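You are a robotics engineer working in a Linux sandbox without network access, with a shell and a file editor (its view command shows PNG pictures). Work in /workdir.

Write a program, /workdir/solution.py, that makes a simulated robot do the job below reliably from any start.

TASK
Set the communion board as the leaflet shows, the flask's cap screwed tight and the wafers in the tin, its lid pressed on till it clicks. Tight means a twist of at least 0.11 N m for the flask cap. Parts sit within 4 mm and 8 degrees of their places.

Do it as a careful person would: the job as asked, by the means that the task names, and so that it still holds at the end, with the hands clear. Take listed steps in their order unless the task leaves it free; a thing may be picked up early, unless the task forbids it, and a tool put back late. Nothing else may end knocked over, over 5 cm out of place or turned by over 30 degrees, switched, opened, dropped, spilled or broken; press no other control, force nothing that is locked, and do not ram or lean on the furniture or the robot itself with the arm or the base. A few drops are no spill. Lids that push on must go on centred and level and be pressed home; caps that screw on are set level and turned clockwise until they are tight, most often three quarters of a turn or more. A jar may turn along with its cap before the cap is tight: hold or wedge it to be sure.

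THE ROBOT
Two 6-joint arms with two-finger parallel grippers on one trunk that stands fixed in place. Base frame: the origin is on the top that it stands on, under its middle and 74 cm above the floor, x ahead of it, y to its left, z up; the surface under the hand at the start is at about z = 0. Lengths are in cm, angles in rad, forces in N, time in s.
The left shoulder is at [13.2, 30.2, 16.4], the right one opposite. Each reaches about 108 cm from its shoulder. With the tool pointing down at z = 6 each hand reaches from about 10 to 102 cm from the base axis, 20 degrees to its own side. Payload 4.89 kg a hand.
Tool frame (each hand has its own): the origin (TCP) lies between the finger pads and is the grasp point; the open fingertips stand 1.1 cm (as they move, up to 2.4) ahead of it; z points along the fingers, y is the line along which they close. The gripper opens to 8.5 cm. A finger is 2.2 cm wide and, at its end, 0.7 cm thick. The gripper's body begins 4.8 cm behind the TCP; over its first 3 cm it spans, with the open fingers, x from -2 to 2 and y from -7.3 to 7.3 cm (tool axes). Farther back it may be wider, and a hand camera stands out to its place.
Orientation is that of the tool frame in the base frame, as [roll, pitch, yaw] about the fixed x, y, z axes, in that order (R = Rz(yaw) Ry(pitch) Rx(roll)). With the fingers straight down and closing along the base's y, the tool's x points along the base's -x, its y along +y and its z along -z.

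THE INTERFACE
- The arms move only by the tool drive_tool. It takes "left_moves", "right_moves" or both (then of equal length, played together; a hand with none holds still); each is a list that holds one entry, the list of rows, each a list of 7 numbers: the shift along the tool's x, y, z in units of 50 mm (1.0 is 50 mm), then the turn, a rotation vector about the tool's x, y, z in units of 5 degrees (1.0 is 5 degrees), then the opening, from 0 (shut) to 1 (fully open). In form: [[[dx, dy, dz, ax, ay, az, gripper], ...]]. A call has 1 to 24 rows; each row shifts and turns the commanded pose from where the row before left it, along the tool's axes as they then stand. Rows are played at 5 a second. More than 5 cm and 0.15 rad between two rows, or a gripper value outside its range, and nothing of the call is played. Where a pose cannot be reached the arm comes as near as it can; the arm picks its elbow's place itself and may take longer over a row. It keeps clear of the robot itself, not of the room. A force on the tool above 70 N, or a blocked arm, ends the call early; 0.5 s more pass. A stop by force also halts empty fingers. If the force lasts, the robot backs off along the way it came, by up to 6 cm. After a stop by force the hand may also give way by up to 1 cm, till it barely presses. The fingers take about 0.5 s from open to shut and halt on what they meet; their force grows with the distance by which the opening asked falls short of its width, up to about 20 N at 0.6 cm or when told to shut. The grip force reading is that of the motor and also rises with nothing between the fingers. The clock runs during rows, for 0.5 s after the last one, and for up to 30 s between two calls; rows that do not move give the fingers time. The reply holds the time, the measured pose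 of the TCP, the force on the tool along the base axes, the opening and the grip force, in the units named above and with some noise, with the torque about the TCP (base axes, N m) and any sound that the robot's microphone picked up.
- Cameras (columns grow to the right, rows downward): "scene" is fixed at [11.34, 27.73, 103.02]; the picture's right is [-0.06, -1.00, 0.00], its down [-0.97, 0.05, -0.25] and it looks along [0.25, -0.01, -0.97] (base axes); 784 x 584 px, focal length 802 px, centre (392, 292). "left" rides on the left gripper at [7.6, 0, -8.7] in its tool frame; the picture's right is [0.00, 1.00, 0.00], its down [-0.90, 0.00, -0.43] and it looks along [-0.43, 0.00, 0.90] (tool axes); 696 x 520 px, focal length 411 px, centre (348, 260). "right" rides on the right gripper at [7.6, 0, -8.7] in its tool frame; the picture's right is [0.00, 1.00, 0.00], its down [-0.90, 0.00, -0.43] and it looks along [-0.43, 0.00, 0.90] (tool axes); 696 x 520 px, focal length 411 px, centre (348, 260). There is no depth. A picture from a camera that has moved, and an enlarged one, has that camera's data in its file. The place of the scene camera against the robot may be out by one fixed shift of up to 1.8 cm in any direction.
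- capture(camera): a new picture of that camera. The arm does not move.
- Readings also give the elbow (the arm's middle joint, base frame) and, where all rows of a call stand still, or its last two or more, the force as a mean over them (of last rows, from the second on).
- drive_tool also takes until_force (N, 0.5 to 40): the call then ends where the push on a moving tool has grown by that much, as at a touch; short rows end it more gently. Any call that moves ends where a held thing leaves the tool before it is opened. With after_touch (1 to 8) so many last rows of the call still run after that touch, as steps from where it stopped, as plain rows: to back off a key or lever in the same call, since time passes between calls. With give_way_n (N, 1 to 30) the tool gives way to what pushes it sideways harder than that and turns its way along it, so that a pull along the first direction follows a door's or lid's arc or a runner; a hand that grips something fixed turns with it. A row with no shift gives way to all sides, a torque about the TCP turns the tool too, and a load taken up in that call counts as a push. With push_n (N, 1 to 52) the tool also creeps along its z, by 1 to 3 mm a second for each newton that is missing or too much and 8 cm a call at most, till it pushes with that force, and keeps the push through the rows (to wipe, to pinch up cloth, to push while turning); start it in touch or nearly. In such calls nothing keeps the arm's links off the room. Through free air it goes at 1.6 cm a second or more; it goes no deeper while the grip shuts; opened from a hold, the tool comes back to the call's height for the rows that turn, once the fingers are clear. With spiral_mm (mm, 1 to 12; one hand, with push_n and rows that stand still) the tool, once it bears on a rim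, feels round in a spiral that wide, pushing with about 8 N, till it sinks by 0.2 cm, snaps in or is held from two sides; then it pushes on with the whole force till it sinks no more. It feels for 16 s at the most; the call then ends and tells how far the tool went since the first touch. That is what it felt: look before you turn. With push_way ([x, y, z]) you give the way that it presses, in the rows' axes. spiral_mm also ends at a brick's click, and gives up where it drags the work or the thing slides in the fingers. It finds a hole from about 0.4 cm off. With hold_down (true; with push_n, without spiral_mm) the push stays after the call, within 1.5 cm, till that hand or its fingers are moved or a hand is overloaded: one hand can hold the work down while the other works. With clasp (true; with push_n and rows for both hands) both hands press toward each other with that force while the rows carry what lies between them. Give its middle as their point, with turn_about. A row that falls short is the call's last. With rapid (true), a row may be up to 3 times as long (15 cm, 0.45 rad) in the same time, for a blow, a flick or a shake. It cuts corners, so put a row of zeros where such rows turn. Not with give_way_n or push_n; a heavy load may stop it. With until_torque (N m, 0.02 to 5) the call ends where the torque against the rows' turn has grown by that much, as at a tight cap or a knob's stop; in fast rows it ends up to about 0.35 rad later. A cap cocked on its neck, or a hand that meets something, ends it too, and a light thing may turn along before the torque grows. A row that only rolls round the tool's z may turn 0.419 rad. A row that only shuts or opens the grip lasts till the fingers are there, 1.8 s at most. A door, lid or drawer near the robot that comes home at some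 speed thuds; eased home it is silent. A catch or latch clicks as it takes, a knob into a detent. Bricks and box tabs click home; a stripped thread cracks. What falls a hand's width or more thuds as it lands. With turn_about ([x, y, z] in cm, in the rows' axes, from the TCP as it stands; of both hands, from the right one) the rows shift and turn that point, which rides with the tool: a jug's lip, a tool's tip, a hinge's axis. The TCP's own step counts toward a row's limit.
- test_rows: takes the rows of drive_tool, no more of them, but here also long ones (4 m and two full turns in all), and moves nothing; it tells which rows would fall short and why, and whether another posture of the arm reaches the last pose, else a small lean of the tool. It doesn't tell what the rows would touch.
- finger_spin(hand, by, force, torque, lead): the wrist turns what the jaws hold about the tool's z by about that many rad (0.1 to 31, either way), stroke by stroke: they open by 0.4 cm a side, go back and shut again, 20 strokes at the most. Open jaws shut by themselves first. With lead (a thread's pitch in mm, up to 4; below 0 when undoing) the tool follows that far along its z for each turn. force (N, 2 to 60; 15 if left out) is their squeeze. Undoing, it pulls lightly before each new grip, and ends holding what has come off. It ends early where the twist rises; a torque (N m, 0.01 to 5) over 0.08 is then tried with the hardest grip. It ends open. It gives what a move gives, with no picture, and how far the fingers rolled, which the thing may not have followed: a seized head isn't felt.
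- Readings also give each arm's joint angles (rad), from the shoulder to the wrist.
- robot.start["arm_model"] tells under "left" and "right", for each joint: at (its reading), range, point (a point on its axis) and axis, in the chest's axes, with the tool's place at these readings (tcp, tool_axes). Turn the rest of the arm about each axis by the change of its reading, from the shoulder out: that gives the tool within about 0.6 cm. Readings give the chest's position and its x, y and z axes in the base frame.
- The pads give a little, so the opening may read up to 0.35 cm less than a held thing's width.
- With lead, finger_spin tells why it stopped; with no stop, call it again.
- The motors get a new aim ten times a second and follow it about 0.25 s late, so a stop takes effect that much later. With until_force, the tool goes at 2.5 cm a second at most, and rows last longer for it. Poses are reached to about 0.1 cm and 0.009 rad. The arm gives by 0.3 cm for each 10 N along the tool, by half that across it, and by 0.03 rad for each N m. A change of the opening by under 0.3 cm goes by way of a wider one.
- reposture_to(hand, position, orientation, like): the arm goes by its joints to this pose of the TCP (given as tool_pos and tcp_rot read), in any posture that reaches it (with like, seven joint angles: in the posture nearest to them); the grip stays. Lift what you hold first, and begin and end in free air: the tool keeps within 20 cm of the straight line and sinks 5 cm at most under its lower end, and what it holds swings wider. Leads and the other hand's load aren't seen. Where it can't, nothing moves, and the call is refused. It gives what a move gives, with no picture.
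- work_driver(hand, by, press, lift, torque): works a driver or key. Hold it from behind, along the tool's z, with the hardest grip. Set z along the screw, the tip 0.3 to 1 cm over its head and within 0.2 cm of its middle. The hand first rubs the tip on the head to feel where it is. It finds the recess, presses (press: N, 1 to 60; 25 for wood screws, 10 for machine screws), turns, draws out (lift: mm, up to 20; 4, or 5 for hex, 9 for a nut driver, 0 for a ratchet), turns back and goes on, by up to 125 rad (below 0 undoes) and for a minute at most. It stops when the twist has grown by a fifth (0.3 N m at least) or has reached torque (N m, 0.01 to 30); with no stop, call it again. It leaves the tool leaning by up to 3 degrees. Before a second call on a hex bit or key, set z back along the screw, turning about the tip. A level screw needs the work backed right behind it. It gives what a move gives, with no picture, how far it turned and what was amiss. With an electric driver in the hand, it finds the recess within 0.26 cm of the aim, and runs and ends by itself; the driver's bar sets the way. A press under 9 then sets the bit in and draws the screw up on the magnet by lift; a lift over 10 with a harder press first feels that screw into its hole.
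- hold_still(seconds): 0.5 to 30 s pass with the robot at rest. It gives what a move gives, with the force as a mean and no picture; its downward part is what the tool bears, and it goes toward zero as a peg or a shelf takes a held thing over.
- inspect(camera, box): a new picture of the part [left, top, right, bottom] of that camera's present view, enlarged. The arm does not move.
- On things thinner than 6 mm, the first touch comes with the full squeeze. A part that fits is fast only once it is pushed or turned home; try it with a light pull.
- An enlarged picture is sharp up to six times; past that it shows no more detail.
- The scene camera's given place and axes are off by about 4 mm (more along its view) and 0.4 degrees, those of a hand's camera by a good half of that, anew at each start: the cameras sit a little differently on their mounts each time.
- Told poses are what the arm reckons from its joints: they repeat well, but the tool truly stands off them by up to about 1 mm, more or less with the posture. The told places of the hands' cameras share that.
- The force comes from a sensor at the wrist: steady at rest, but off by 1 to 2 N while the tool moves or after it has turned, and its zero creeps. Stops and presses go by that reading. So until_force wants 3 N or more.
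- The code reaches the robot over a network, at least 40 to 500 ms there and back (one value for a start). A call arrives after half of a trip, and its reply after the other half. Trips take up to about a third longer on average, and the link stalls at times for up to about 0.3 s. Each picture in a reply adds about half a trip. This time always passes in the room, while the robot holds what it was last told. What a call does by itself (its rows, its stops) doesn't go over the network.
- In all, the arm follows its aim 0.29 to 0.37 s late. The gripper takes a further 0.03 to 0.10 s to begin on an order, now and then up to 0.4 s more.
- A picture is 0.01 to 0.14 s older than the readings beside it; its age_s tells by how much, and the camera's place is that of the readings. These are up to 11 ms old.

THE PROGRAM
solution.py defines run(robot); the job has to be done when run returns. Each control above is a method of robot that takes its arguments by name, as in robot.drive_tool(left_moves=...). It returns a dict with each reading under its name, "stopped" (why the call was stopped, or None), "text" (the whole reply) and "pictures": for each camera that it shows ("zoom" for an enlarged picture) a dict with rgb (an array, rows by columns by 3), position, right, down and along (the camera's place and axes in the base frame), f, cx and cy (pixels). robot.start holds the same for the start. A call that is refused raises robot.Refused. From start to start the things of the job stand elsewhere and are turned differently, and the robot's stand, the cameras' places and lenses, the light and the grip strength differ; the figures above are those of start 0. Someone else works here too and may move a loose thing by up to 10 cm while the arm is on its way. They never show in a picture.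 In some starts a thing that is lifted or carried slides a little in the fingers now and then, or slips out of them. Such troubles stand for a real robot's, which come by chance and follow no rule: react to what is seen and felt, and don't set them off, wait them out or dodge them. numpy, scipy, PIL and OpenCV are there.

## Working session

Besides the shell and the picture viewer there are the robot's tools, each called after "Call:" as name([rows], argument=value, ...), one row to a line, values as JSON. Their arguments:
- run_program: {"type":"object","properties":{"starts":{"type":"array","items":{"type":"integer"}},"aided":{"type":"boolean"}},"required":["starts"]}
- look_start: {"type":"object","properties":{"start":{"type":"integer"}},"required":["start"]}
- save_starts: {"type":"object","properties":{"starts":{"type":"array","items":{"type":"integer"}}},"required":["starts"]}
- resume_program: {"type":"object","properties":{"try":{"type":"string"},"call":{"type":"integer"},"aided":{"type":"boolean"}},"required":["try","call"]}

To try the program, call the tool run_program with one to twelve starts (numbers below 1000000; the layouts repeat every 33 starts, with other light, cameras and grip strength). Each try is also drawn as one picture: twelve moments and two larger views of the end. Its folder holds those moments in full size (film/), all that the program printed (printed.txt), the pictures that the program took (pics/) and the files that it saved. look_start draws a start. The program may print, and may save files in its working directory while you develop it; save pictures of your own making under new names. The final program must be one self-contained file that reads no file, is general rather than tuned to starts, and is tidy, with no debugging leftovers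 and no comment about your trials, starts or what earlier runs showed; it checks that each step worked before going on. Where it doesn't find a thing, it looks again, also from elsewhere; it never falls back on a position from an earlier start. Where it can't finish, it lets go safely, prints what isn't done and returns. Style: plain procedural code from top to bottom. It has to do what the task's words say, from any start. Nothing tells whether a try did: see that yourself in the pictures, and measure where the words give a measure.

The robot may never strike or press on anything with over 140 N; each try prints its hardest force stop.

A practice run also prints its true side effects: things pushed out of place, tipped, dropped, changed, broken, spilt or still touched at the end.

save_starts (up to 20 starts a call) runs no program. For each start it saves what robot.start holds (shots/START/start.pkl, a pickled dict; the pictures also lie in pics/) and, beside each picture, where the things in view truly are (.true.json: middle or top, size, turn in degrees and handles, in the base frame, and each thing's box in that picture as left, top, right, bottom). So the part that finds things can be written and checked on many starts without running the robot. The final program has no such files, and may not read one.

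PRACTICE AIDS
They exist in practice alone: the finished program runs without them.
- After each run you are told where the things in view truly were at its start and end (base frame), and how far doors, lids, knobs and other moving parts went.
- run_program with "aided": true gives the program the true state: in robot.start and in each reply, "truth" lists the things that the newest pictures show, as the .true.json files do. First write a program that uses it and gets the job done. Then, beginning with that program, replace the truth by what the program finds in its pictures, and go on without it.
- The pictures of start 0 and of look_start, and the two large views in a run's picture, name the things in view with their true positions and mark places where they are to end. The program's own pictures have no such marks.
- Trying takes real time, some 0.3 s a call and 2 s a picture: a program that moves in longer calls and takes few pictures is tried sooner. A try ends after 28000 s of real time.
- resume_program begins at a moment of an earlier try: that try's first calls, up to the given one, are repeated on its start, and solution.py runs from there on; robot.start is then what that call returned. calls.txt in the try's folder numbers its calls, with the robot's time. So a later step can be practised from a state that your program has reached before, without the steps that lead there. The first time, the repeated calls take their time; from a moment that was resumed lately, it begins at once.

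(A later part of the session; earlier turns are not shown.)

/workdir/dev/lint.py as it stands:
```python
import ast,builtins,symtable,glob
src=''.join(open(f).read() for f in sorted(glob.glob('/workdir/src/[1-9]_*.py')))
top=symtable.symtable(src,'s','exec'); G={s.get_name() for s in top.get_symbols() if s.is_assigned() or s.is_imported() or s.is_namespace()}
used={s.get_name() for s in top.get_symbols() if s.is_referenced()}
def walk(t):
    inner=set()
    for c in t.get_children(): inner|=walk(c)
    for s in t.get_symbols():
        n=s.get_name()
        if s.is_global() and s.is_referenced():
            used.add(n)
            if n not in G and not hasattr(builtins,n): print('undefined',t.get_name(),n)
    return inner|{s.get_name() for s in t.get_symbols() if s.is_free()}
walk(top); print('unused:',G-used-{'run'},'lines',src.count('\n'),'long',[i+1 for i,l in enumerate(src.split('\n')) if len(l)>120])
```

```bash
cd /workdir && ls && cat build.sh && wc -l src/*.py && cat src/1_head.py src/2_arm.py
```

```text
build.sh
dev
pics
runs
shots
solution.py
src
start0
tmp
#!/bin/sh
cd /workdir; if [ "$1" = final ]; then cat src/[1-9]_*.py > solution.py; else cat src/[1-9]_*.py dev/trace.py $1 > solution.py; fi; python3 -c "import solution" && wc -l solution.py; rm -rf __pycache__
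python3 dev/lint.py
  101 src/1_head.py
  230 src/2_arm.py
  108 src/3_shapes.py
  245 src/4_see.py
  304 src/5_plan.py
  240 src/6_stock.py
  407 src/7_job.py
 1635 total
"""Set the communion board in the leaflet's order: flask, cap, tin, wafers, lid, cross, plate, cups.

Lengths are in cm and angles in rad.  A pose is [x, y, z, yaw, tilt]: the frame is turned by yaw
about the vertical and then leans by tilt about its own y axis, so that y stays level.  A part's
frame sits under its foot with z along its axis.  A hand's frame sits at the TCP with z pointing
back up the fingers and y along the line on which they close.  All that is known about the work
cell is kept in one dict, `cell`.
"""
from contextlib import suppress
from functools import lru_cache
from itertools import product

import cv2
import numpy as np
from scipy import ndimage
from scipy.spatial.transform import Rotation

# ---------------------------------------------------------------- the robot

SIDE = {"left": 1, "right": -1}
OTHER = {"left": "right", "right": "left"}
UP = np.array([0.0, 0.0, 1.0])
TOOL_TO_HAND = np.diag([-1.0, 1.0, -1.0])
UPPER_ARM, FOREARM, WRIST_OFFSET, WRIST_LINK, TOOL_LENGTH = 42.5, 39.2, 13.4, 10.0, 24.2
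WIDE_OPEN = 8.5
ROLL_LIMIT, HEADING_LIMIT = 2.95, 2.94
# The headings at which an idle arm may wait, each with what it costs in room for the other.
PARKS = {"left": [(2.88, 0.0), (2.3, 0.8), (0.2, 2.5)], "right": [(0.0, 0.0)]}
SELF_MARGIN, CRUISE = 3.0, 16
WORK_AREA = (np.array([-10.0, -22.0]), np.array([72.0, 80.0]))
CLUTTER_TOP = 28
# The trunk as capsules: one end, other end, radius.
TRUNK = [((0, 0, 0), (0, 0, 12), 3.5), ((-8, 0, 16), (3, 0, 16), 1.5), ((0, 0, 17), (-16, 0, 70), 1.5),
         ((-18, 0, 72), (-10, 0, 76), 8.0)]

# Hand poses from which the camera looks the table over; then further ones, with the hand and the other arm's heading.
OVERVIEW = [(50, 0, 32, 1.57, 0), (30, -4, 32, 1.57, 0), (16, 8, 32, 1.57, 0), (28, 20, 32, 1.57, 0),
            (30, 33, 31, 2.0, -0.15), (40, 30, 31, 3.14, 0), (48, 26, 31, 1.57, -0.15)]
LOOKOUTS = [("right", (28, 26, 31, 1.9, 0), 2.88), ("right", (30, 35, 31, 2.3, -0.15), 2.88),
            ("right", (34, 42, 28, 2.6, -0.2), 2.88), ("right", (16, 18, 31, 1.57, 0), 2.88),
            ("right", (34, 30, 24, 2.0, -0.3), 0.2), ("right", (30, 38, 24, 2.3, -0.3), 0.2),
            ("left", (36, 52, 32, 0, 0), 0), ("left", (54, 50, 32, 0, 0), 0), ("left", (36, 46, 32, -2.2, 0), 0),
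            ("left", (38, 34, 32, -2.6, 0), 0), ("left", (30, 58, 32, -1.6, 0), 0),
            ("right", (22, 14, 31, 3.14, 0), 2.88), ("right", (36, -8, 32, -1.57, 0), 2.88)]

# ---------------------------------------------------------------- the kit

BOARD_TOP, RECESS_FLOOR, CHAMFER = 2.4, 0.8, 0.12
# Round recesses in the board's frame: u, v, radius at the top.  The cross has a square one: u, v, half sizes.
CUP_PLACES = [(-8.4, -4.2), (-2.8, -4.2), (2.8, -4.2), (8.4, -4.2)]
ROUND_RECESSES = [(-9.2, 3.0, 1.97), (1.6, 3.0, 1.77), (8.8, 3.0, 2.47)] + [(u, v, 1.52) for u, v in CUP_PLACES]
SQUARE_RECESS = (-4.2, 3.0, 1.36, 1.05)

# cones: bottom, top, radius at each.  boxes: bottom, top, half sizes.  rings: lines on the surface, radius and height.
KIT = {
    "board": {"colour": "wood", "match": 0.5, "boxes": [(0, BOARD_TOP, 12.5, 6.75)]},
    "flask": {"colour": "red", "match": 0.3,
              "cones": [(0, 5.1, 1.78, 1.78), (5.1, 6.6, 1.78, 0.95), (6.6, 7.8, 0.95, 0.95)], "rings": [(0.6, 7.8)]},
    "cap": {"colour": "gold", "match": 0.6, "cones": [(0, 1.6, 1.35, 1.29)]},
    "tin": {"colour": "silver", "match": 0.45,
            "cones": [(0, 2.05, 2.27, 2.27), (2.05, 2.45, 2.55, 2.55), (2.45, 3.0, 2.3, 2.3)], "rings": [(2.0, 3.0)]},
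    "wafers": {"colour": "cream", "match": 0.4, "cones": [(0, 3.3, 1.7, 1.7)]},
    "lid": {"colour": "gold", "match": 0.5, "cones": [(0, 1.8, 2.62, 2.54)]},
    "plate": {"colour": "silver", "match": 0.55,
              "cones": [(0, 2.4, 1.6, 1.6), (2.4, 3.3, 2.9, 2.9)], "rings": [(2.7, 3.3)]},
    "cross": {"colour": "gold", "match": 0.4,
              "boxes": [(0, 2.0, 1.2, 0.9), (7.2, 8.2, 2.2, 0.3), (2.0, 10.5, 0.5, 0.3)]},
    "cup": {"colour": "silver", "match": 0.33, "cones": [(0, 3.8, 1.2, 1.6)], "rings": [(1.5, 3.8)]},
}
# How each part is gripped: its width there, the height of the contact, and how far behind the fingertips that may lie.
GRIP = {"flask": (3.55, 4.2, 1.8), "cap": (2.69, 1.4, 1.1), "tin": (5.11, 2.3, 1.2), "wafers": (3.36, 3.1, 1.3),
        "lid": (5.23, 1.6, 1.3), "plate": (5.8, 3.1, 1.3), "cross": (0.6, 7.7, 1.9), "cup": (3.17, 3.75, 1.5)}
GRIP_ROOM, RELEASE_ROOM, LONGEST_FALL, HOVER = 1.6, 0.9, 0.5, 1.0
# How unlikely it is that a held part has moved along the pads, across them or down, or has swung: as it is gripped,
# after it has been carried, after it has bumped on a rim, and when it no longer looks as it did.
GRIPPED, CARRIED, BUMPED, UPSET = (0.05, 0.3, 5, 5), (0.2, 0.6, 0.09, 1.5), (0.1, 0.6, 1, 0.4), (0.15, 1.5, 0.05, 0.15)
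DETOUR, TRIES = 6.0, 7
# The leaflet's steps: the part, its place on the board, the height of its foot there and of the rim it goes past.
STEPS = [("flask", (-9.2, 3.0), RECESS_FLOOR, BOARD_TOP), ("cap", (-9.2, 3.0), 7.4, 8.6),
         ("tin", (8.8, 3.0), RECESS_FLOOR, BOARD_TOP), ("wafers", (8.8, 3.0), 1.25, 3.8), ("lid", (8.8, 3.0), 3.3, 3.8),
         ("plate", (1.6, 3.0), RECESS_FLOOR, BOARD_TOP), ("cross", (-4.2, 3.0), RECESS_FLOOR, BOARD_TOP),
         *[("cup", place, RECESS_FLOOR, BOARD_TOP) for place in CUP_PLACES]]
COVERS = ("cap", "lid")
THREAD_LENGTH, THREAD_PITCH, TIGHT = 0.6, 0.25, 0.18
# The tilt of each part when it has fallen over.
LYING = {"flask": 1.571, "cap": 1.571, "tin": 1.45, "wafers": 1.571, "lid": 1.571, "plate": 1.075, "cross": 1.64,
         "cup": 1.466}

# Each colour is a stretch in (log red/green, log blue/green), taken against the table top's, and a width.
COLOURS = {
    "table": ((-0.06, 0.09), (0.035, -0.06), 0.04),
    "silver": ((0.03, 0.16), (0.13, 0.0), 0.06),
    "cream": ((0.16, -0.08), (0.21, -0.17), 0.045),
    "wood": ((0.33, 0.02), (0.6, -0.32), 0.1),
    "red": ((0.28, 0.07), (1.3, 0.45), 0.13),
    "gold": ((0.12, -0.3), (0.5, -1.8), 0.15),
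}


class Setback(Exception):
    """A step did not work out; it may be tried again."""


# ---------------------------------------------------------------- geometry

def wrap(angle):
    return (angle + np.pi) % (2 * np.pi) - np.pi


def axes_of(pose):
    """The rotation matrix of a pose, or of each of many."""
    pose = np.asarray(pose, float)
    c, s, ct, st = np.cos(pose[..., 3]), np.sin(pose[..., 3]), np.cos(pose[..., 4]), np.sin(pose[..., 4])
    columns = [[c * ct, s * ct, -st], [-s, c, 0 * c], [c * st, s * st, ct]]
    return np.stack([np.stack(column, -1) for column in columns], -1)


def placed(pose, points):
    """Points of a frame in base coordinates, for one pose or for many."""
    pose = np.asarray(pose, float)
    return np.asarray(points, float) @ np.swapaxes(axes_of(pose), -1, -2) + pose[..., None, :3]


def raised(pose, by):
    return np.asarray(pose, float) + [0, 0, by, 0, 0]


def beads(start, end, radius, count):
    """A capsule as a row of balls [x, y, z, radius]."""
    centres = np.linspace(*np.broadcast_arrays(start, end), count, axis=-2)
    return np.concatenate([centres, np.full(centres.shape[:-1] + (1,), radius)], -1)


def ball_gap(one, two):
    """The least distance between two sets of balls."""
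    apart = np.linalg.norm(one[..., :, None, :3] - two[..., None, :, :3], axis=-1)
    return (apart - one[..., :, None, 3] - two[..., None, :, 3]).min(axis=(-1, -2))


# ---------------------------------------------------------------- model of the arms

def tip_ahead(gap):
    """How far the fingertips stand ahead of the TCP; they swing forward as they close."""
    return 2.45 - 5.715 * (1 - np.sqrt(1 - (gap / 11.43 - 0.087) ** 2))


def hand_balls(gap):
    """The gripper and its camera as balls in the hand's frame."""
    tip, half = -tip_ahead(gap), gap / 2
    links = [(0.75, half + 0.32, tip + along, 0.4) for along in (0.37, 1.3, 2.3, 3.3)]
    links += [(0.0, half + 0.32, tip + 0.37, 0.4), (0.5, half + 0.7, tip + 2.3, 0.7),
              (0.7, half + 1.3, tip + 4.0, 0.8), (0.7, half + 2.4, tip + 5.2, 0.8),
              (0.7, 4.0 + 0.3 * gap, 5.0 + 0.2 * gap, 0.9), (0.7, 5.5 + 0.1 * gap, 7.3 + 0.2 * gap, 0.9),
              (1.2, half + 1.0, tip + 4.9, 0.8), (1.2, half / 2 + 1.3, tip + 7.2, 0.8)]
    fingers = [(a * x, b * y, z, r) for x, y, z, r in links for a in (-1, 1) for b in (-1, 1)]
    body = [(0, -1.5, 6.8, 2.0), (0, 1.5, 6.8, 2.0), (0, 0, 10.8, 4.0), (0, 0, 14.0, 4.0),
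            (-8.0, 0, 9.7, 2.1), (-5.0, 0, 10.6, 1.4)]
    return np.array(fingers + body)


def carried(poses, balls):
    """Balls of a frame in base coordinates, for each pose."""
    centres = placed(poses, balls[:, :3])
    return np.concatenate([centres, np.broadcast_to(balls[:, 3:], centres.shape[:-1] + (1,))], -1)


def posture(cell, hand, poses):
    """Solve the arm, elbow up, for many poses: its main angles and its links as balls."""
    side, base = SIDE[hand], cell["base"][hand]
    axes = axes_of(poses)
    back = axes[:, :, 2]
    wrist = poses[:, :3] + TOOL_LENGTH * back
    span = np.hypot(*(wrist - base)[:, :2].T)
    heading = np.arctan2(wrist[:, 1] - base[1], wrist[:, 0] - base[0])
    heading = wrap(heading + side * np.arcsin(WRIST_OFFSET / np.maximum(span, WRIST_OFFSET)))
    ahead = np.stack([np.cos(heading), np.sin(heading), 0 * heading], -1)
    aside = side * np.cross(ahead, UP)
    link = side * np.cross(back, aside)
    bend = np.linalg.norm(link, axis=1)
    link /= np.maximum(bend, 1e-6)[:, None]
    knuckle = wrist - WRIST_LINK * link
    out, high = ((knuckle - base) * ahead).sum(1), knuckle[:, 2] - base[2]
    fold = np.arccos(np.clip((out ** 2 + high ** 2 - UPPER_ARM ** 2 - FOREARM ** 2) / (2 * UPPER_ARM * FOREARM), -1, 1))
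    lift = np.arctan2(out, high) - np.arctan2(FOREARM * np.sin(fold), UPPER_ARM + FOREARM * np.cos(fold))
    roll = np.arctan2((np.cross(link, axes[:, :, 0]) * back).sum(1), (link * axes[:, :, 0]).sum(1))
    elbow = base + UPPER_ARM * (np.sin(lift)[:, None] * ahead + np.cos(lift)[:, None] * UP)
    foot = base + 0 * ahead
    return {
        "ok": ((span > WRIST_OFFSET + 4) & (fold > 0.3) & (fold < 2.76) & (bend > 0.35)
               & (abs(roll) < ROLL_LIMIT) & (abs(heading) < HEADING_LIMIT)),
        "heading": heading, "roll": roll,
        "column": np.concatenate([beads(foot - 15 * UP, foot - 11 * UP, 7.0, 2),
                                  beads(foot - 7 * UP, foot + 2 * UP, 6.0, 3)], 1),
        "shoulder": beads(base + 3.8 * aside, base + 15.8 * aside, 6.0, 5),
        "upper": np.concatenate([beads(base + 13.8 * aside, elbow + 13.8 * aside, 5.0, 9),
                                 beads(elbow + 2.7 * aside, elbow + 14.7 * aside, 5.5, 3)], 1),
        "fore": beads(elbow + 0.7 * aside, knuckle - 12.7 * aside, 3.8, 9),
        "wrist": np.concatenate([beads(knuckle - 14.7 * aside, knuckle - 4 * aside, 4.0, 4),
                                 beads(knuckle - link, wrist + link, 4.0, 4),
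                                 beads(wrist + 2 * back, wrist - 7 * back, 4.0, 3)], 1),
    }


def links_of(arm, *names):
    return np.concatenate([arm[name] for name in names], 1)


def unwound(cell, hand, poses):
    """The same poses, each yaw taken on the turn that lies within the wrist's travel."""
    poses = np.array(poses, float, ndmin=2)
    arm = posture(cell, hand, poses)
    middle = arm["heading"] + arm["roll"]
    poses[:, 3] = middle + wrap(poses[:, 3] - middle)
    return poses


def self_clearance(cell, hand, poses, gap, other_pose):
    """For each pose, how far the arm keeps from the rest of the robot; negative if out of reach."""
    arm = posture(cell, hand, poses)
    gripper = carried(poses, hand_balls(gap) + [0, 0, 0, 0.4])
    other = posture(cell, OTHER[hand], other_pose[None])
    fixed = np.concatenate([links_of(other, "column", "shoulder", "upper", "fore", "wrist")[0],
                            carried(other_pose, np.array([[0, 0, 3, 6.0], [-2, 0, 10, 8.0]])),
                            *[beads(a, b, r, int(np.linalg.norm(np.subtract(a, b)) / 4) + 2) for a, b, r in TRUNK]])
    outer = np.concatenate([arm["wrist"], gripper], 1)
    room = np.minimum.reduce([ball_gap(outer, links_of(arm, "column", "shoulder", "upper")),
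                              ball_gap(gripper, arm["fore"]),
                              ball_gap(np.concatenate([outer, links_of(arm, "upper", "fore")], 1), fixed)])
    return np.where(arm["ok"], room, -9.0)


def park_pose(cell, hand, heading):
    """The hand held high above everything, the arm facing this way."""
    pose = [*cell["base"][hand][:2], 0, heading, 0]
    return np.array([*placed(pose, [[33, -SIDE[hand] * WRIST_OFFSET, 64]])[0], heading, 0])


# ---------------------------------------------------------------- driving the arms

def hand_frame(cell, hand):
    reading = cell["reading"]
    axes = Rotation.from_euler("xyz", reading[hand + "_tcp_rot"]).as_matrix() @ TOOL_TO_HAND
    return np.array(reading[hand + "_tool_pos"], float), axes


def hand_pose(cell, hand):
    position, axes = hand_frame(cell, hand)
    yaw, tilt = np.arctan2(-axes[0, 1], axes[1, 1]), np.arctan2(-axes[2, 0], axes[2, 2])
    joints = cell["reading"][hand + "_joint angles"]
    middle = SIDE[hand] * (joints[-1] - joints[0])
    return np.array([*position, middle + wrap(yaw - middle), tilt])


def heading_of(cell, hand):
    return -SIDE[hand] * cell["reading"][hand + "_joint angles"][0]


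def finger_gap(cell, hand):
    return cell["reading"][hand + "_finger_gap"]


def steps_to(start, goal, step=4.0, turn=0.135):
    """Evenly spaced poses from start (left out) to goal."""
    change = np.asarray(goal, float) - start
    count = int(np.ceil(max(np.linalg.norm(change[:3]) / step, np.linalg.norm(change[3:]) / turn, 1)))
    return list(np.linspace(start, goal, count + 1)[1:])


def rows_through(cell, hand, poses):
    """Rows that take the hand from where it is measured to be through these poses."""
    position, axes = hand_frame(cell, hand)
    axes, rows = axes @ TOOL_TO_HAND, []
    for pose in poses:
        goal = axes_of(pose) @ TOOL_TO_HAND
        shift, turn = axes.T @ (pose[:3] - position), Rotation.from_matrix(axes.T @ goal).as_rotvec(degrees=True)
        count = 1 if rows else int(np.linalg.norm(turn) / 8.5) + 1
        rows += [np.append(shift, turn) / 5 / count] * count
        position, axes = pose[:3], goal
    return rows


def moves_for(cell, hand, rows):
    opening = min(1.0, cell["gap"][hand] / WIDE_OPEN)
    return {hand + "_moves": [[[float(value) for value in (*row, opening)] for row in rows]]}


def play(cell, hand, rows=(), rest=0, **options):
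    """Play rows and then some that stand still.  Returns why the motion was stopped, or None."""
    rows = list(rows) + [[0] * 6] * rest
    for first in range(0, len(rows), 24):
        try:
            reply = cell["robot"].drive_tool(**moves_for(cell, hand, rows[first:first + 24]), **options)
        except cell["robot"].Refused as refusal:
            raise Setback(f"a move was refused ({refusal})") from None
        cell["reading"] = reply
        cell["heard"] += str(reply.get("heard") or "")
        if reply["stopped"]:
            return reply["stopped"]
        if "out of reach" in reply["text"]:
            raise Setback(f"the {hand} arm fell short of a pose")
    return None


def move(cell, hand, goal, step=4.0, rest=1, **options):
    """Go straight to a pose."""
    return play(cell, hand, rows_through(cell, hand, steps_to(hand_pose(cell, hand), goal, step)), rest, **options)


def move_exactly(cell, hand, goal):
    """Go straight to a pose nearby and take out what the joints' slack leaves over."""
    for _ in range(3):
        position, axes = hand_frame(cell, hand)
        if np.linalg.norm(position - goal[:3]) < 0.035 and np.abs(axes - axes_of(goal)).max() < 0.004:
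            return
        if move(cell, hand, goal, step=2.0):
            raise Setback("a short move was stopped")


def set_gap(cell, hand, gap):
    cell["gap"][hand] = min(gap, WIDE_OPEN)
    play(cell, hand, rest=3)


def robot_agrees(cell, hand, poses):
    """Ask the robot whether it can go through these poses."""
    picks = np.unique(np.linspace(len(poses) - 1, 0, 22).round().astype(int))
    rows = rows_through(cell, hand, [poses[index] for index in picks])
    try:
        return "fall short" not in cell["robot"].test_rows(**moves_for(cell, hand, rows))["text"]
    except cell["robot"].Refused:
        return False
```

```bash
cd /workdir && cat src/5_plan.py
```

```text
# ---------------------------------------------------------------- what is in the way

def carve(cell, view):
    """What lies between a camera and bare table top is empty: lower the map of unknown clutter accordingly."""
    bare = cv2.erode(cv2.medianBlur(view["table"], 7), np.ones((3, 3))) * (view["range"] > 900)
    for z in range(0, CLUTTER_TOP, 2):
        empty = sample(bare, project(view, ground_grid(*WORK_AREA, 1.0, z))) > 0
        cell["clutter"][empty] = np.minimum(cell["clutter"][empty], z)


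def chart_clutter(cell):
    """Strike the known things from the clutter map and work out the distance to the rest.

    Only the leaflets stand over 10 cm high, and they lean away from the robot: clutter is taken to
    rise no faster than they do from its near edge, and not to fall again behind.
    """
    ground = ground_grid(*WORK_AREA, 1.0, 0)
    for thing in cell["things"]:
        for z in (1.0, 2.8):
            cell["clutter"][distance_to(thing["kind"], thing["pose"], ground + z * UP) < 1.6] = 0
    for base in cell["base"].values():
        cell["clutter"][np.linalg.norm(ground[..., :2] - base[:2], axis=-1) < 10] = 0
    heights, depth, highest = ndimage.grey_opening(cell["clutter"], 2), 0, 0
    for row in heights:
        depth, highest = (depth + 1) * (row > 0), np.maximum(highest, row) * (row > 0)
        row[:] = np.minimum(highest, np.maximum(10, 1.4 * depth + 2))
    solid = np.arange(CLUTTER_TOP + 10) < heights[..., None]
    cell["leeway"] = ndimage.distance_transform_edt(~solid) - ndimage.distance_transform_edt(solid)


def clutter_gap(cell, balls):
    index = np.moveaxis(balls[..., :3] - [*WORK_AREA[0], 0], -1, 0)
    return (ndimage.map_coordinates(cell["leeway"], index, order=1, mode="nearest") - balls[..., 3]).min(-1)


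def thing_gaps(things, balls):
    """For each thing and each set of balls, their least distance, counted up to 5 cm."""
    gaps = np.full((len(things) + 1, *balls.shape[:-1]), 5.0)
    for gap, thing in zip(gaps, things):
        kind, pose = thing["kind"], thing["pose"]
        apart = np.linalg.norm(balls[..., :3] - middle_of(kind, pose), axis=-1) - balls[..., 3]
        near = apart < 1.2 * radius_of(kind) + height_of(kind) / 2 + 5
        gap[near] = np.minimum(distance_to(kind, pose, balls[near][:, :3]) - balls[near][:, 3], 5)
    return gaps.min(-1)


def others_than(cell, thing):
    return [other for other in cell["things"] if other is not thing]


def part_balls(kind):
    points = edges_of(kind)[:, :3]
    points = points[::len(points) // 60 | 1]
    return np.column_stack([points, np.zeros(len(points))])


def moving_balls(cell, hand, poses, gap):
    arm = posture(cell, hand, poses)
    return np.concatenate([carried(poses, hand_balls(gap)), links_of(arm, "fore", "wrist")], 1)


def swing_range(cell, hand):
    """The headings between which an arm can swing without the low end of its upper arm sweeping over something.

    A tall part that has not been seen yet may stand behind the left arm, or anywhere before any part has been.
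    """
    now, ends, limits = heading_of(cell, hand), (-3.0, 3.0), []
    if hand == "left" and {"cross", "flask"} - cell["seen"]:
        ends = (-3.0 if cell["seen"] else now, max(now, cell["first heading"]))
    for end in ends:
        headings = np.linspace(now, end, 60)
        arm = posture(cell, hand, np.array([park_pose(cell, hand, heading) for heading in headings]))
        gaps = thing_gaps(cell["things"], np.concatenate([arm["shoulder"], arm["upper"][:, :1] + [0, 0, 0, 3.8]], 1))
        clear = (gaps > np.minimum(0.5, gaps[:, :1] - 0.01)).all(0)
        limits.append(headings[np.cumprod(clear).sum() - 1])
    return limits


def within_reach(cell, hand, poses, limits):
    arm = posture(cell, hand, poses)
    return arm["ok"] & (limits[0] - 0.02 < arm["heading"]) & (arm["heading"] < limits[1] + 0.02)


# ---------------------------------------------------------------- getting about

def crossing(base, start, end, bulge, hump):
    """Poses from start to end: straight if the bulge is None, else round the arm's base and bulging to one side."""
    fine, swell = np.linspace(start, end, 200), np.sin(np.linspace(0, np.pi, 200))
    fine[:, 2] += hump * swell
    if bulge is not None:
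        one, two = complex(*(start[:2] - base[:2])), complex(*(end[:2] - base[:2]))
        arc = np.linspace(abs(one), abs(two), 200) * np.exp(1j * np.linspace(np.angle(one), np.angle(two), 200))
        arc += 1j * bulge * swell * np.exp(1j * np.angle(two - one))
        fine[:, :2] = base[:2] + np.column_stack([arc.real, arc.imag])
    change = np.diff(fine, axis=0)
    rows = np.maximum(np.linalg.norm(change[:, :3], axis=1) / 3.5, np.linalg.norm(change[:, 3:], axis=1) / 0.11)
    marks = np.linspace(0, rows.sum(), int(rows.sum()) + 2)[1:-1]
    return [*fine[1:][np.searchsorted(rows.cumsum(), marks)], end]


def routes(cell, hand, start, goal):
    """Ways from start to goal as (length, rise, crossing, descent), the shorter first.  An empty hand goes high."""
    levels = [{z, z + 2.5, z + 5, *[level for level in (12, CRUISE, 24, 34, 48) if level > min(z, 30)]}
              for z in (start[2], goal[2])]
    span, shapes = np.linalg.norm(goal[:2] - start[:2]), []
    for first, last, bulge, hump in product(*levels, (None, 0, -8, 8, -17, 17), (0, 6)):
        length = abs(first - start[2]) + np.hypot(span, last - first) + abs(last - goal[2]) + hump + abs(bulge or 0)
        length += 3 * (hand not in cell["load"]) * (max(CRUISE - first, 0) + max(CRUISE - last, 0))
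        shapes.append((length, raised(start, first - start[2]), raised(goal, last - goal[2]), bulge, hump))
    for length, first, last, bulge, hump in sorted(shapes, key=lambda shape: shape[0]):
        yield (length, steps_to(start, first, 3), crossing(cell["base"][hand], first, last, bulge, hump),
               steps_to(last, goal, 3))


def route_risk(cell, hand, poses, aloft, gap):
    """What it costs, as a length, to pass things and clutter as closely as these poses do; infinite if too close."""
    balls, load = moving_balls(cell, hand, poses, gap), cell["load"].get(hand)
    if load:
        balls = np.concatenate([balls, carried(part_at(poses, load["hold"]), part_balls(load["kind"]))], 1)
    known = np.minimum(thing_gaps(cell["things"], balls).min(0), (balls[..., 2] - balls[..., 3]).min(1))
    unknown = clutter_gap(cell, balls)
    for risk, margin, doubt in ((0, 2.0, 2.0), (25, 1.3, 1.0), (60, 0.6, 0.3), (150, 0.6, -2.0)):
        if (known[aloft].min() > margin and known.min() > min(known[0], known[-1], 0.6) - 0.3
                and unknown[aloft].min() > doubt and unknown.min() > min(unknown[0], unknown[-1], doubt) - 0.5):
            return risk
    return np.inf


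def find_route(cell, hand, goal):
    """Poses that lead to the goal with room to spare, or None."""
    start, goal, other = hand_pose(cell, hand), unwound(cell, hand, goal)[0], hand_pose(cell, OTHER[hand])
    gap, limits = max(finger_gap(cell, hand), cell["gap"][hand]), swing_range(cell, hand)
    room = self_clearance(cell, hand, np.array([start, goal]), gap, other)
    needed, best, least = min(SELF_MARGIN, room.min() - 0.2), None, np.inf
    for length, rise, over, descent in routes(cell, hand, start, goal):
        if length >= least or room[1] < max(SELF_MARGIN - 0.5, needed):
            break
        poses = np.array([start, *rise, *over, *descent])
        if not within_reach(cell, hand, poses[2:], limits).all():
            continue
        cost = length + route_risk(cell, hand, poses, slice(len(rise), -len(descent)), gap)
        if cost < least and self_clearance(cell, hand, poses[2:], gap, other).min() > needed:
            if robot_agrees(cell, hand, poses[1:]):
                best, least = [*rise, rise[-1], *over, over[-1], *descent], cost
            else:
                needed += 0.4
    return best


def travel(cell, hand, goal):
    """Take the hand to a pose; gently if it carries something.  A pose that it fails to get to is shunned from then on."""
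    route = find_route(cell, hand, goal)
    if route and hand in cell["load"]:
        route = [pose for pair in zip([hand_pose(cell, hand), *route], route) for pose in steps_to(*pair, 2.0)]
    if route is None or play(cell, hand, rows_through(cell, hand, route), rest=1):
        if hand in cell["load"] and not is_holding(cell, hand):
            raise Setback(f"the {cell['load'][hand]['kind']} slipped out of the fingers")
        cell["shunned"][hand].append(goal)
        raise Setback(f"the {hand} hand {'was stopped on its' if route else 'has no clear'} way to {np.round(goal[:3])}")


def parking_places(cell, hand):
    """Where an idle arm may wait, each place with its cost, cheapest first.  It stays put while the other carries."""
    if cell["load"]:
        return [(0.0, hand_pose(cell, hand))]
    now, limits = heading_of(cell, hand), swing_range(cell, hand)
    parks = [(price, np.clip(heading, *limits)) for heading, price in PARKS[hand]]
    parks = sorted((price + 0.5 * (abs(heading - now) > 0.1), heading) for price, heading in parks)
    return [(price, park_pose(cell, hand, heading)) for price, heading in parks]


def crowding(cell, hand, poses, gap, things):
    """For each pose, a cost that grows as the hand comes near things; infinite where it would touch or can't reach."""
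    balls, arm = moving_balls(cell, hand, poses, gap), posture(cell, hand, poses)
    gaps, unknown = thing_gaps(things, balls), clutter_gap(cell, balls)
    cost = 4 * np.exp(-np.maximum(gaps, 0) / 0.5).sum(0) + 3 * np.exp(-unknown / 1.2) + 3 * (abs(arm["roll"]) > 2.75)
    cost += 0.12 * abs(arm["roll"] - posture(cell, hand, hand_pose(cell, hand)[None])["roll"])
    for pose in cell["shunned"][hand]:
        alike = np.abs(axes_of(poses) - axes_of(pose)).max(axis=(1, 2)) < 0.4
        cost += 6 * alike * (np.linalg.norm(poses[:, :2] - pose[:2], axis=1) < 3)
    usable = within_reach(cell, hand, poses, swing_range(cell, hand)) & (gaps.min(0) > 0.1)
    return np.where(usable & ((balls[..., 2] - 1.2 * balls[..., 3]).min(1) > 0.1) & (unknown > -2), cost, np.inf)


def choose(cell, hand, stations, limit=np.inf):
    """Take one pose at each station, and a waiting place for the other arm that leaves room for them all.

    A station is (poses, their costs, finger gap, how far above them the hand must also get).
    Returns (cost, waiting place, the index of the pose at each station), or None if nothing is cheaper than the limit.
    """
    best = None
    for price, park in parking_places(cell, OTHER[hand]):
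        if price + sum(station[1].min() for station in stations) >= limit:
            break
        chosen = []
        for poses, costs, gap, lift in stations:
            order = np.argsort(costs)[:np.isfinite(costs).sum()]
            room = np.minimum(*(self_clearance(cell, hand, raised(poses[order], up), gap, park) for up in (0, lift)))
            totals = np.where(room > SELF_MARGIN, costs[order] + 3 * np.exp(SELF_MARGIN - room), np.inf)
            chosen.append(order[totals.argmin()])
            price += totals.min()
        if price < limit:
            best, limit = (price, park, chosen), price
    return best


def go_to(cell, hand, goal, park):
    """Send the other arm to its waiting place, making way for it if need be, and this hand to its goal."""
    other = OTHER[hand]
    if np.linalg.norm(hand_pose(cell, other)[:3] - park[:3]) > 2:
        if not find_route(cell, other, park):
            travel(cell, hand, parking_places(cell, hand)[0][1])
        travel(cell, other, park)
    cell["worker"] = hand
    travel(cell, hand, goal)


def go_to_best(cell, hand, poses, costs=0.0, lift=0.0):
    """Bring the hand above the best of these poses, and return that pose's index."""
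    gap = max(finger_gap(cell, hand), cell["gap"][hand])
    costs = costs + crowding(cell, hand, raised(poses, lift), gap, cell["things"])
    choice = choose(cell, hand, [(poses, costs, gap, lift)])
    if choice is None:
        raise Setback(f"the {hand} hand cannot get to {np.round(poses[0, :3])}")
    _, park, (index,) = choice
    go_to(cell, hand, raised(poses[index], lift), park)
    return index


# ---------------------------------------------------------------- choosing grips

def turns_of(kind, pose):
    """All the poses that leave a part standing or lying just as it is in this one, keeping the tilt."""
    if abs(np.sin(pose[4])) > 0.01:
        return pose[None]
    return pose + np.outer(np.arange(0, 2 * np.pi, np.pi / 12 if is_round(kind) else np.pi), [0, 0, 0, 1, 0])


def hold_for(kind, lean, ends):
    """The part's pose in the hand, leaning this much, gripped as deeply as both ends of its trip allow; or None.

    Each end is (the part's tilt there, how far above its lowest point the fingertips must stay).
    """
    width, height, bite = GRIP[kind]
    for tilt, clear in ends:
        above = resting(kind, 0, 0, tilt=tilt)[2] + height * np.cos(tilt) - clear
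        bite = min(bite, (above - 1.1 * abs(np.sin(tilt - lean))) / max(np.cos(tilt - lean), 0.1))
    if bite < 0.45:
        return None
    return np.array([-height * np.sin(lean), 0, bite - tip_ahead(width) - height * np.cos(lean), 0, lean])


def fingertip_height(poses, gap):
    return poses[..., 2] - tip_ahead(gap) * np.cos(poses[..., 4]) - 1.1 * abs(np.sin(poses[..., 4]))


def landing_poses(kind, hold, goal):
    """The hand's poses for each of the goal's: the part is down, or all but down with the fingertips at the rim."""
    poses = hand_for(goal["poses"], hold)
    poses[:, 2] += np.maximum(goal["ledge"] + 0.2 - fingertip_height(poses, GRIP[kind][0]), 0)
    return poses


def landing_costs(cell, hand, kind, poses, goal):
    """Crowding, and a little for having the camera on the side away from the board."""
    camera = placed(poses, [[-7.6, 0, 8.7]])[:, 0, :2]
    outside = np.linalg.norm(camera - cell["board"]["pose"][:2], axis=1)
    return (crowding(cell, hand, poses, GRIP[kind][0] + RELEASE_ROOM, cell["things"]) + goal["costs"]
            + 0.04 * (outside - outside.min()))


def look_lift(kind, pose, hand_poses):
    """How far above its gripping pose the hand stops for a last look."""
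    return top_of(kind, pose) + 2.2 - fingertip_height(hand_poses, GRIP[kind][0]).min()


def plan_trip(cell, thing, goal, limit=np.inf):
    """The cheapest way to grip a part and land it at the goal, or None."""
    kind, pose, best = thing["kind"], thing["pose"], None
    width, landing = GRIP[kind][0], goal["poses"][0, 4]
    stances = [turns_of(kind, pose)]
    if len(stances[0]) == 1:
        stances.append((pose * [1, 1, 1, 1, -1] + [0, 0, 0, np.pi, 0])[None])
    clear = max(0.3, goal["ledge"] - goal["poses"][0, 2] + 0.2 - LONGEST_FALL)
    for step in (0, 1, -1, 2, -2, 3, -3, 4, 5, 6):
        for hand, stance in product(sorted(SIDE, key=lambda hand: hand != cell["worker"]), stances):
            lean = wrap(stance[0, 4] - step * np.pi / 12)
            tilts = wrap(np.array([stance[0, 4], landing]) - lean)
            price = (np.where(tilts > 0, 2, -3) * tilts).sum() + 1.5 * (hand != cell["worker"]) + (hand not in cell["mount"])
            hold = hold_for(kind, lean, [(stance[0, 4], 0.3), (landing, clear)])
            if price >= limit or hold is None or not goal["tilts"][0] <= tilts[1] <= goal["tilts"][1]:
                continue
            picks, puts = hand_for(stance, hold), landing_poses(kind, hold, goal)
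            picks[:, 4], puts[:, 4] = tilts
            stations = [(picks, crowding(cell, hand, picks, width + GRIP_ROOM, others_than(cell, thing)),
                         width + GRIP_ROOM, look_lift(kind, pose, picks)),
                        (puts, landing_costs(cell, hand, kind, puts, goal), width + RELEASE_ROOM, goal["lift"] + 4)]
            choice = choose(cell, hand, stations, limit - price)
            if choice:
                limit = price + choice[0]
                best = {"cost": limit, "hand": hand, "park": choice[1], "pick": picks[choice[2][0]], "hold": hold, "goal": goal}
    return best
```

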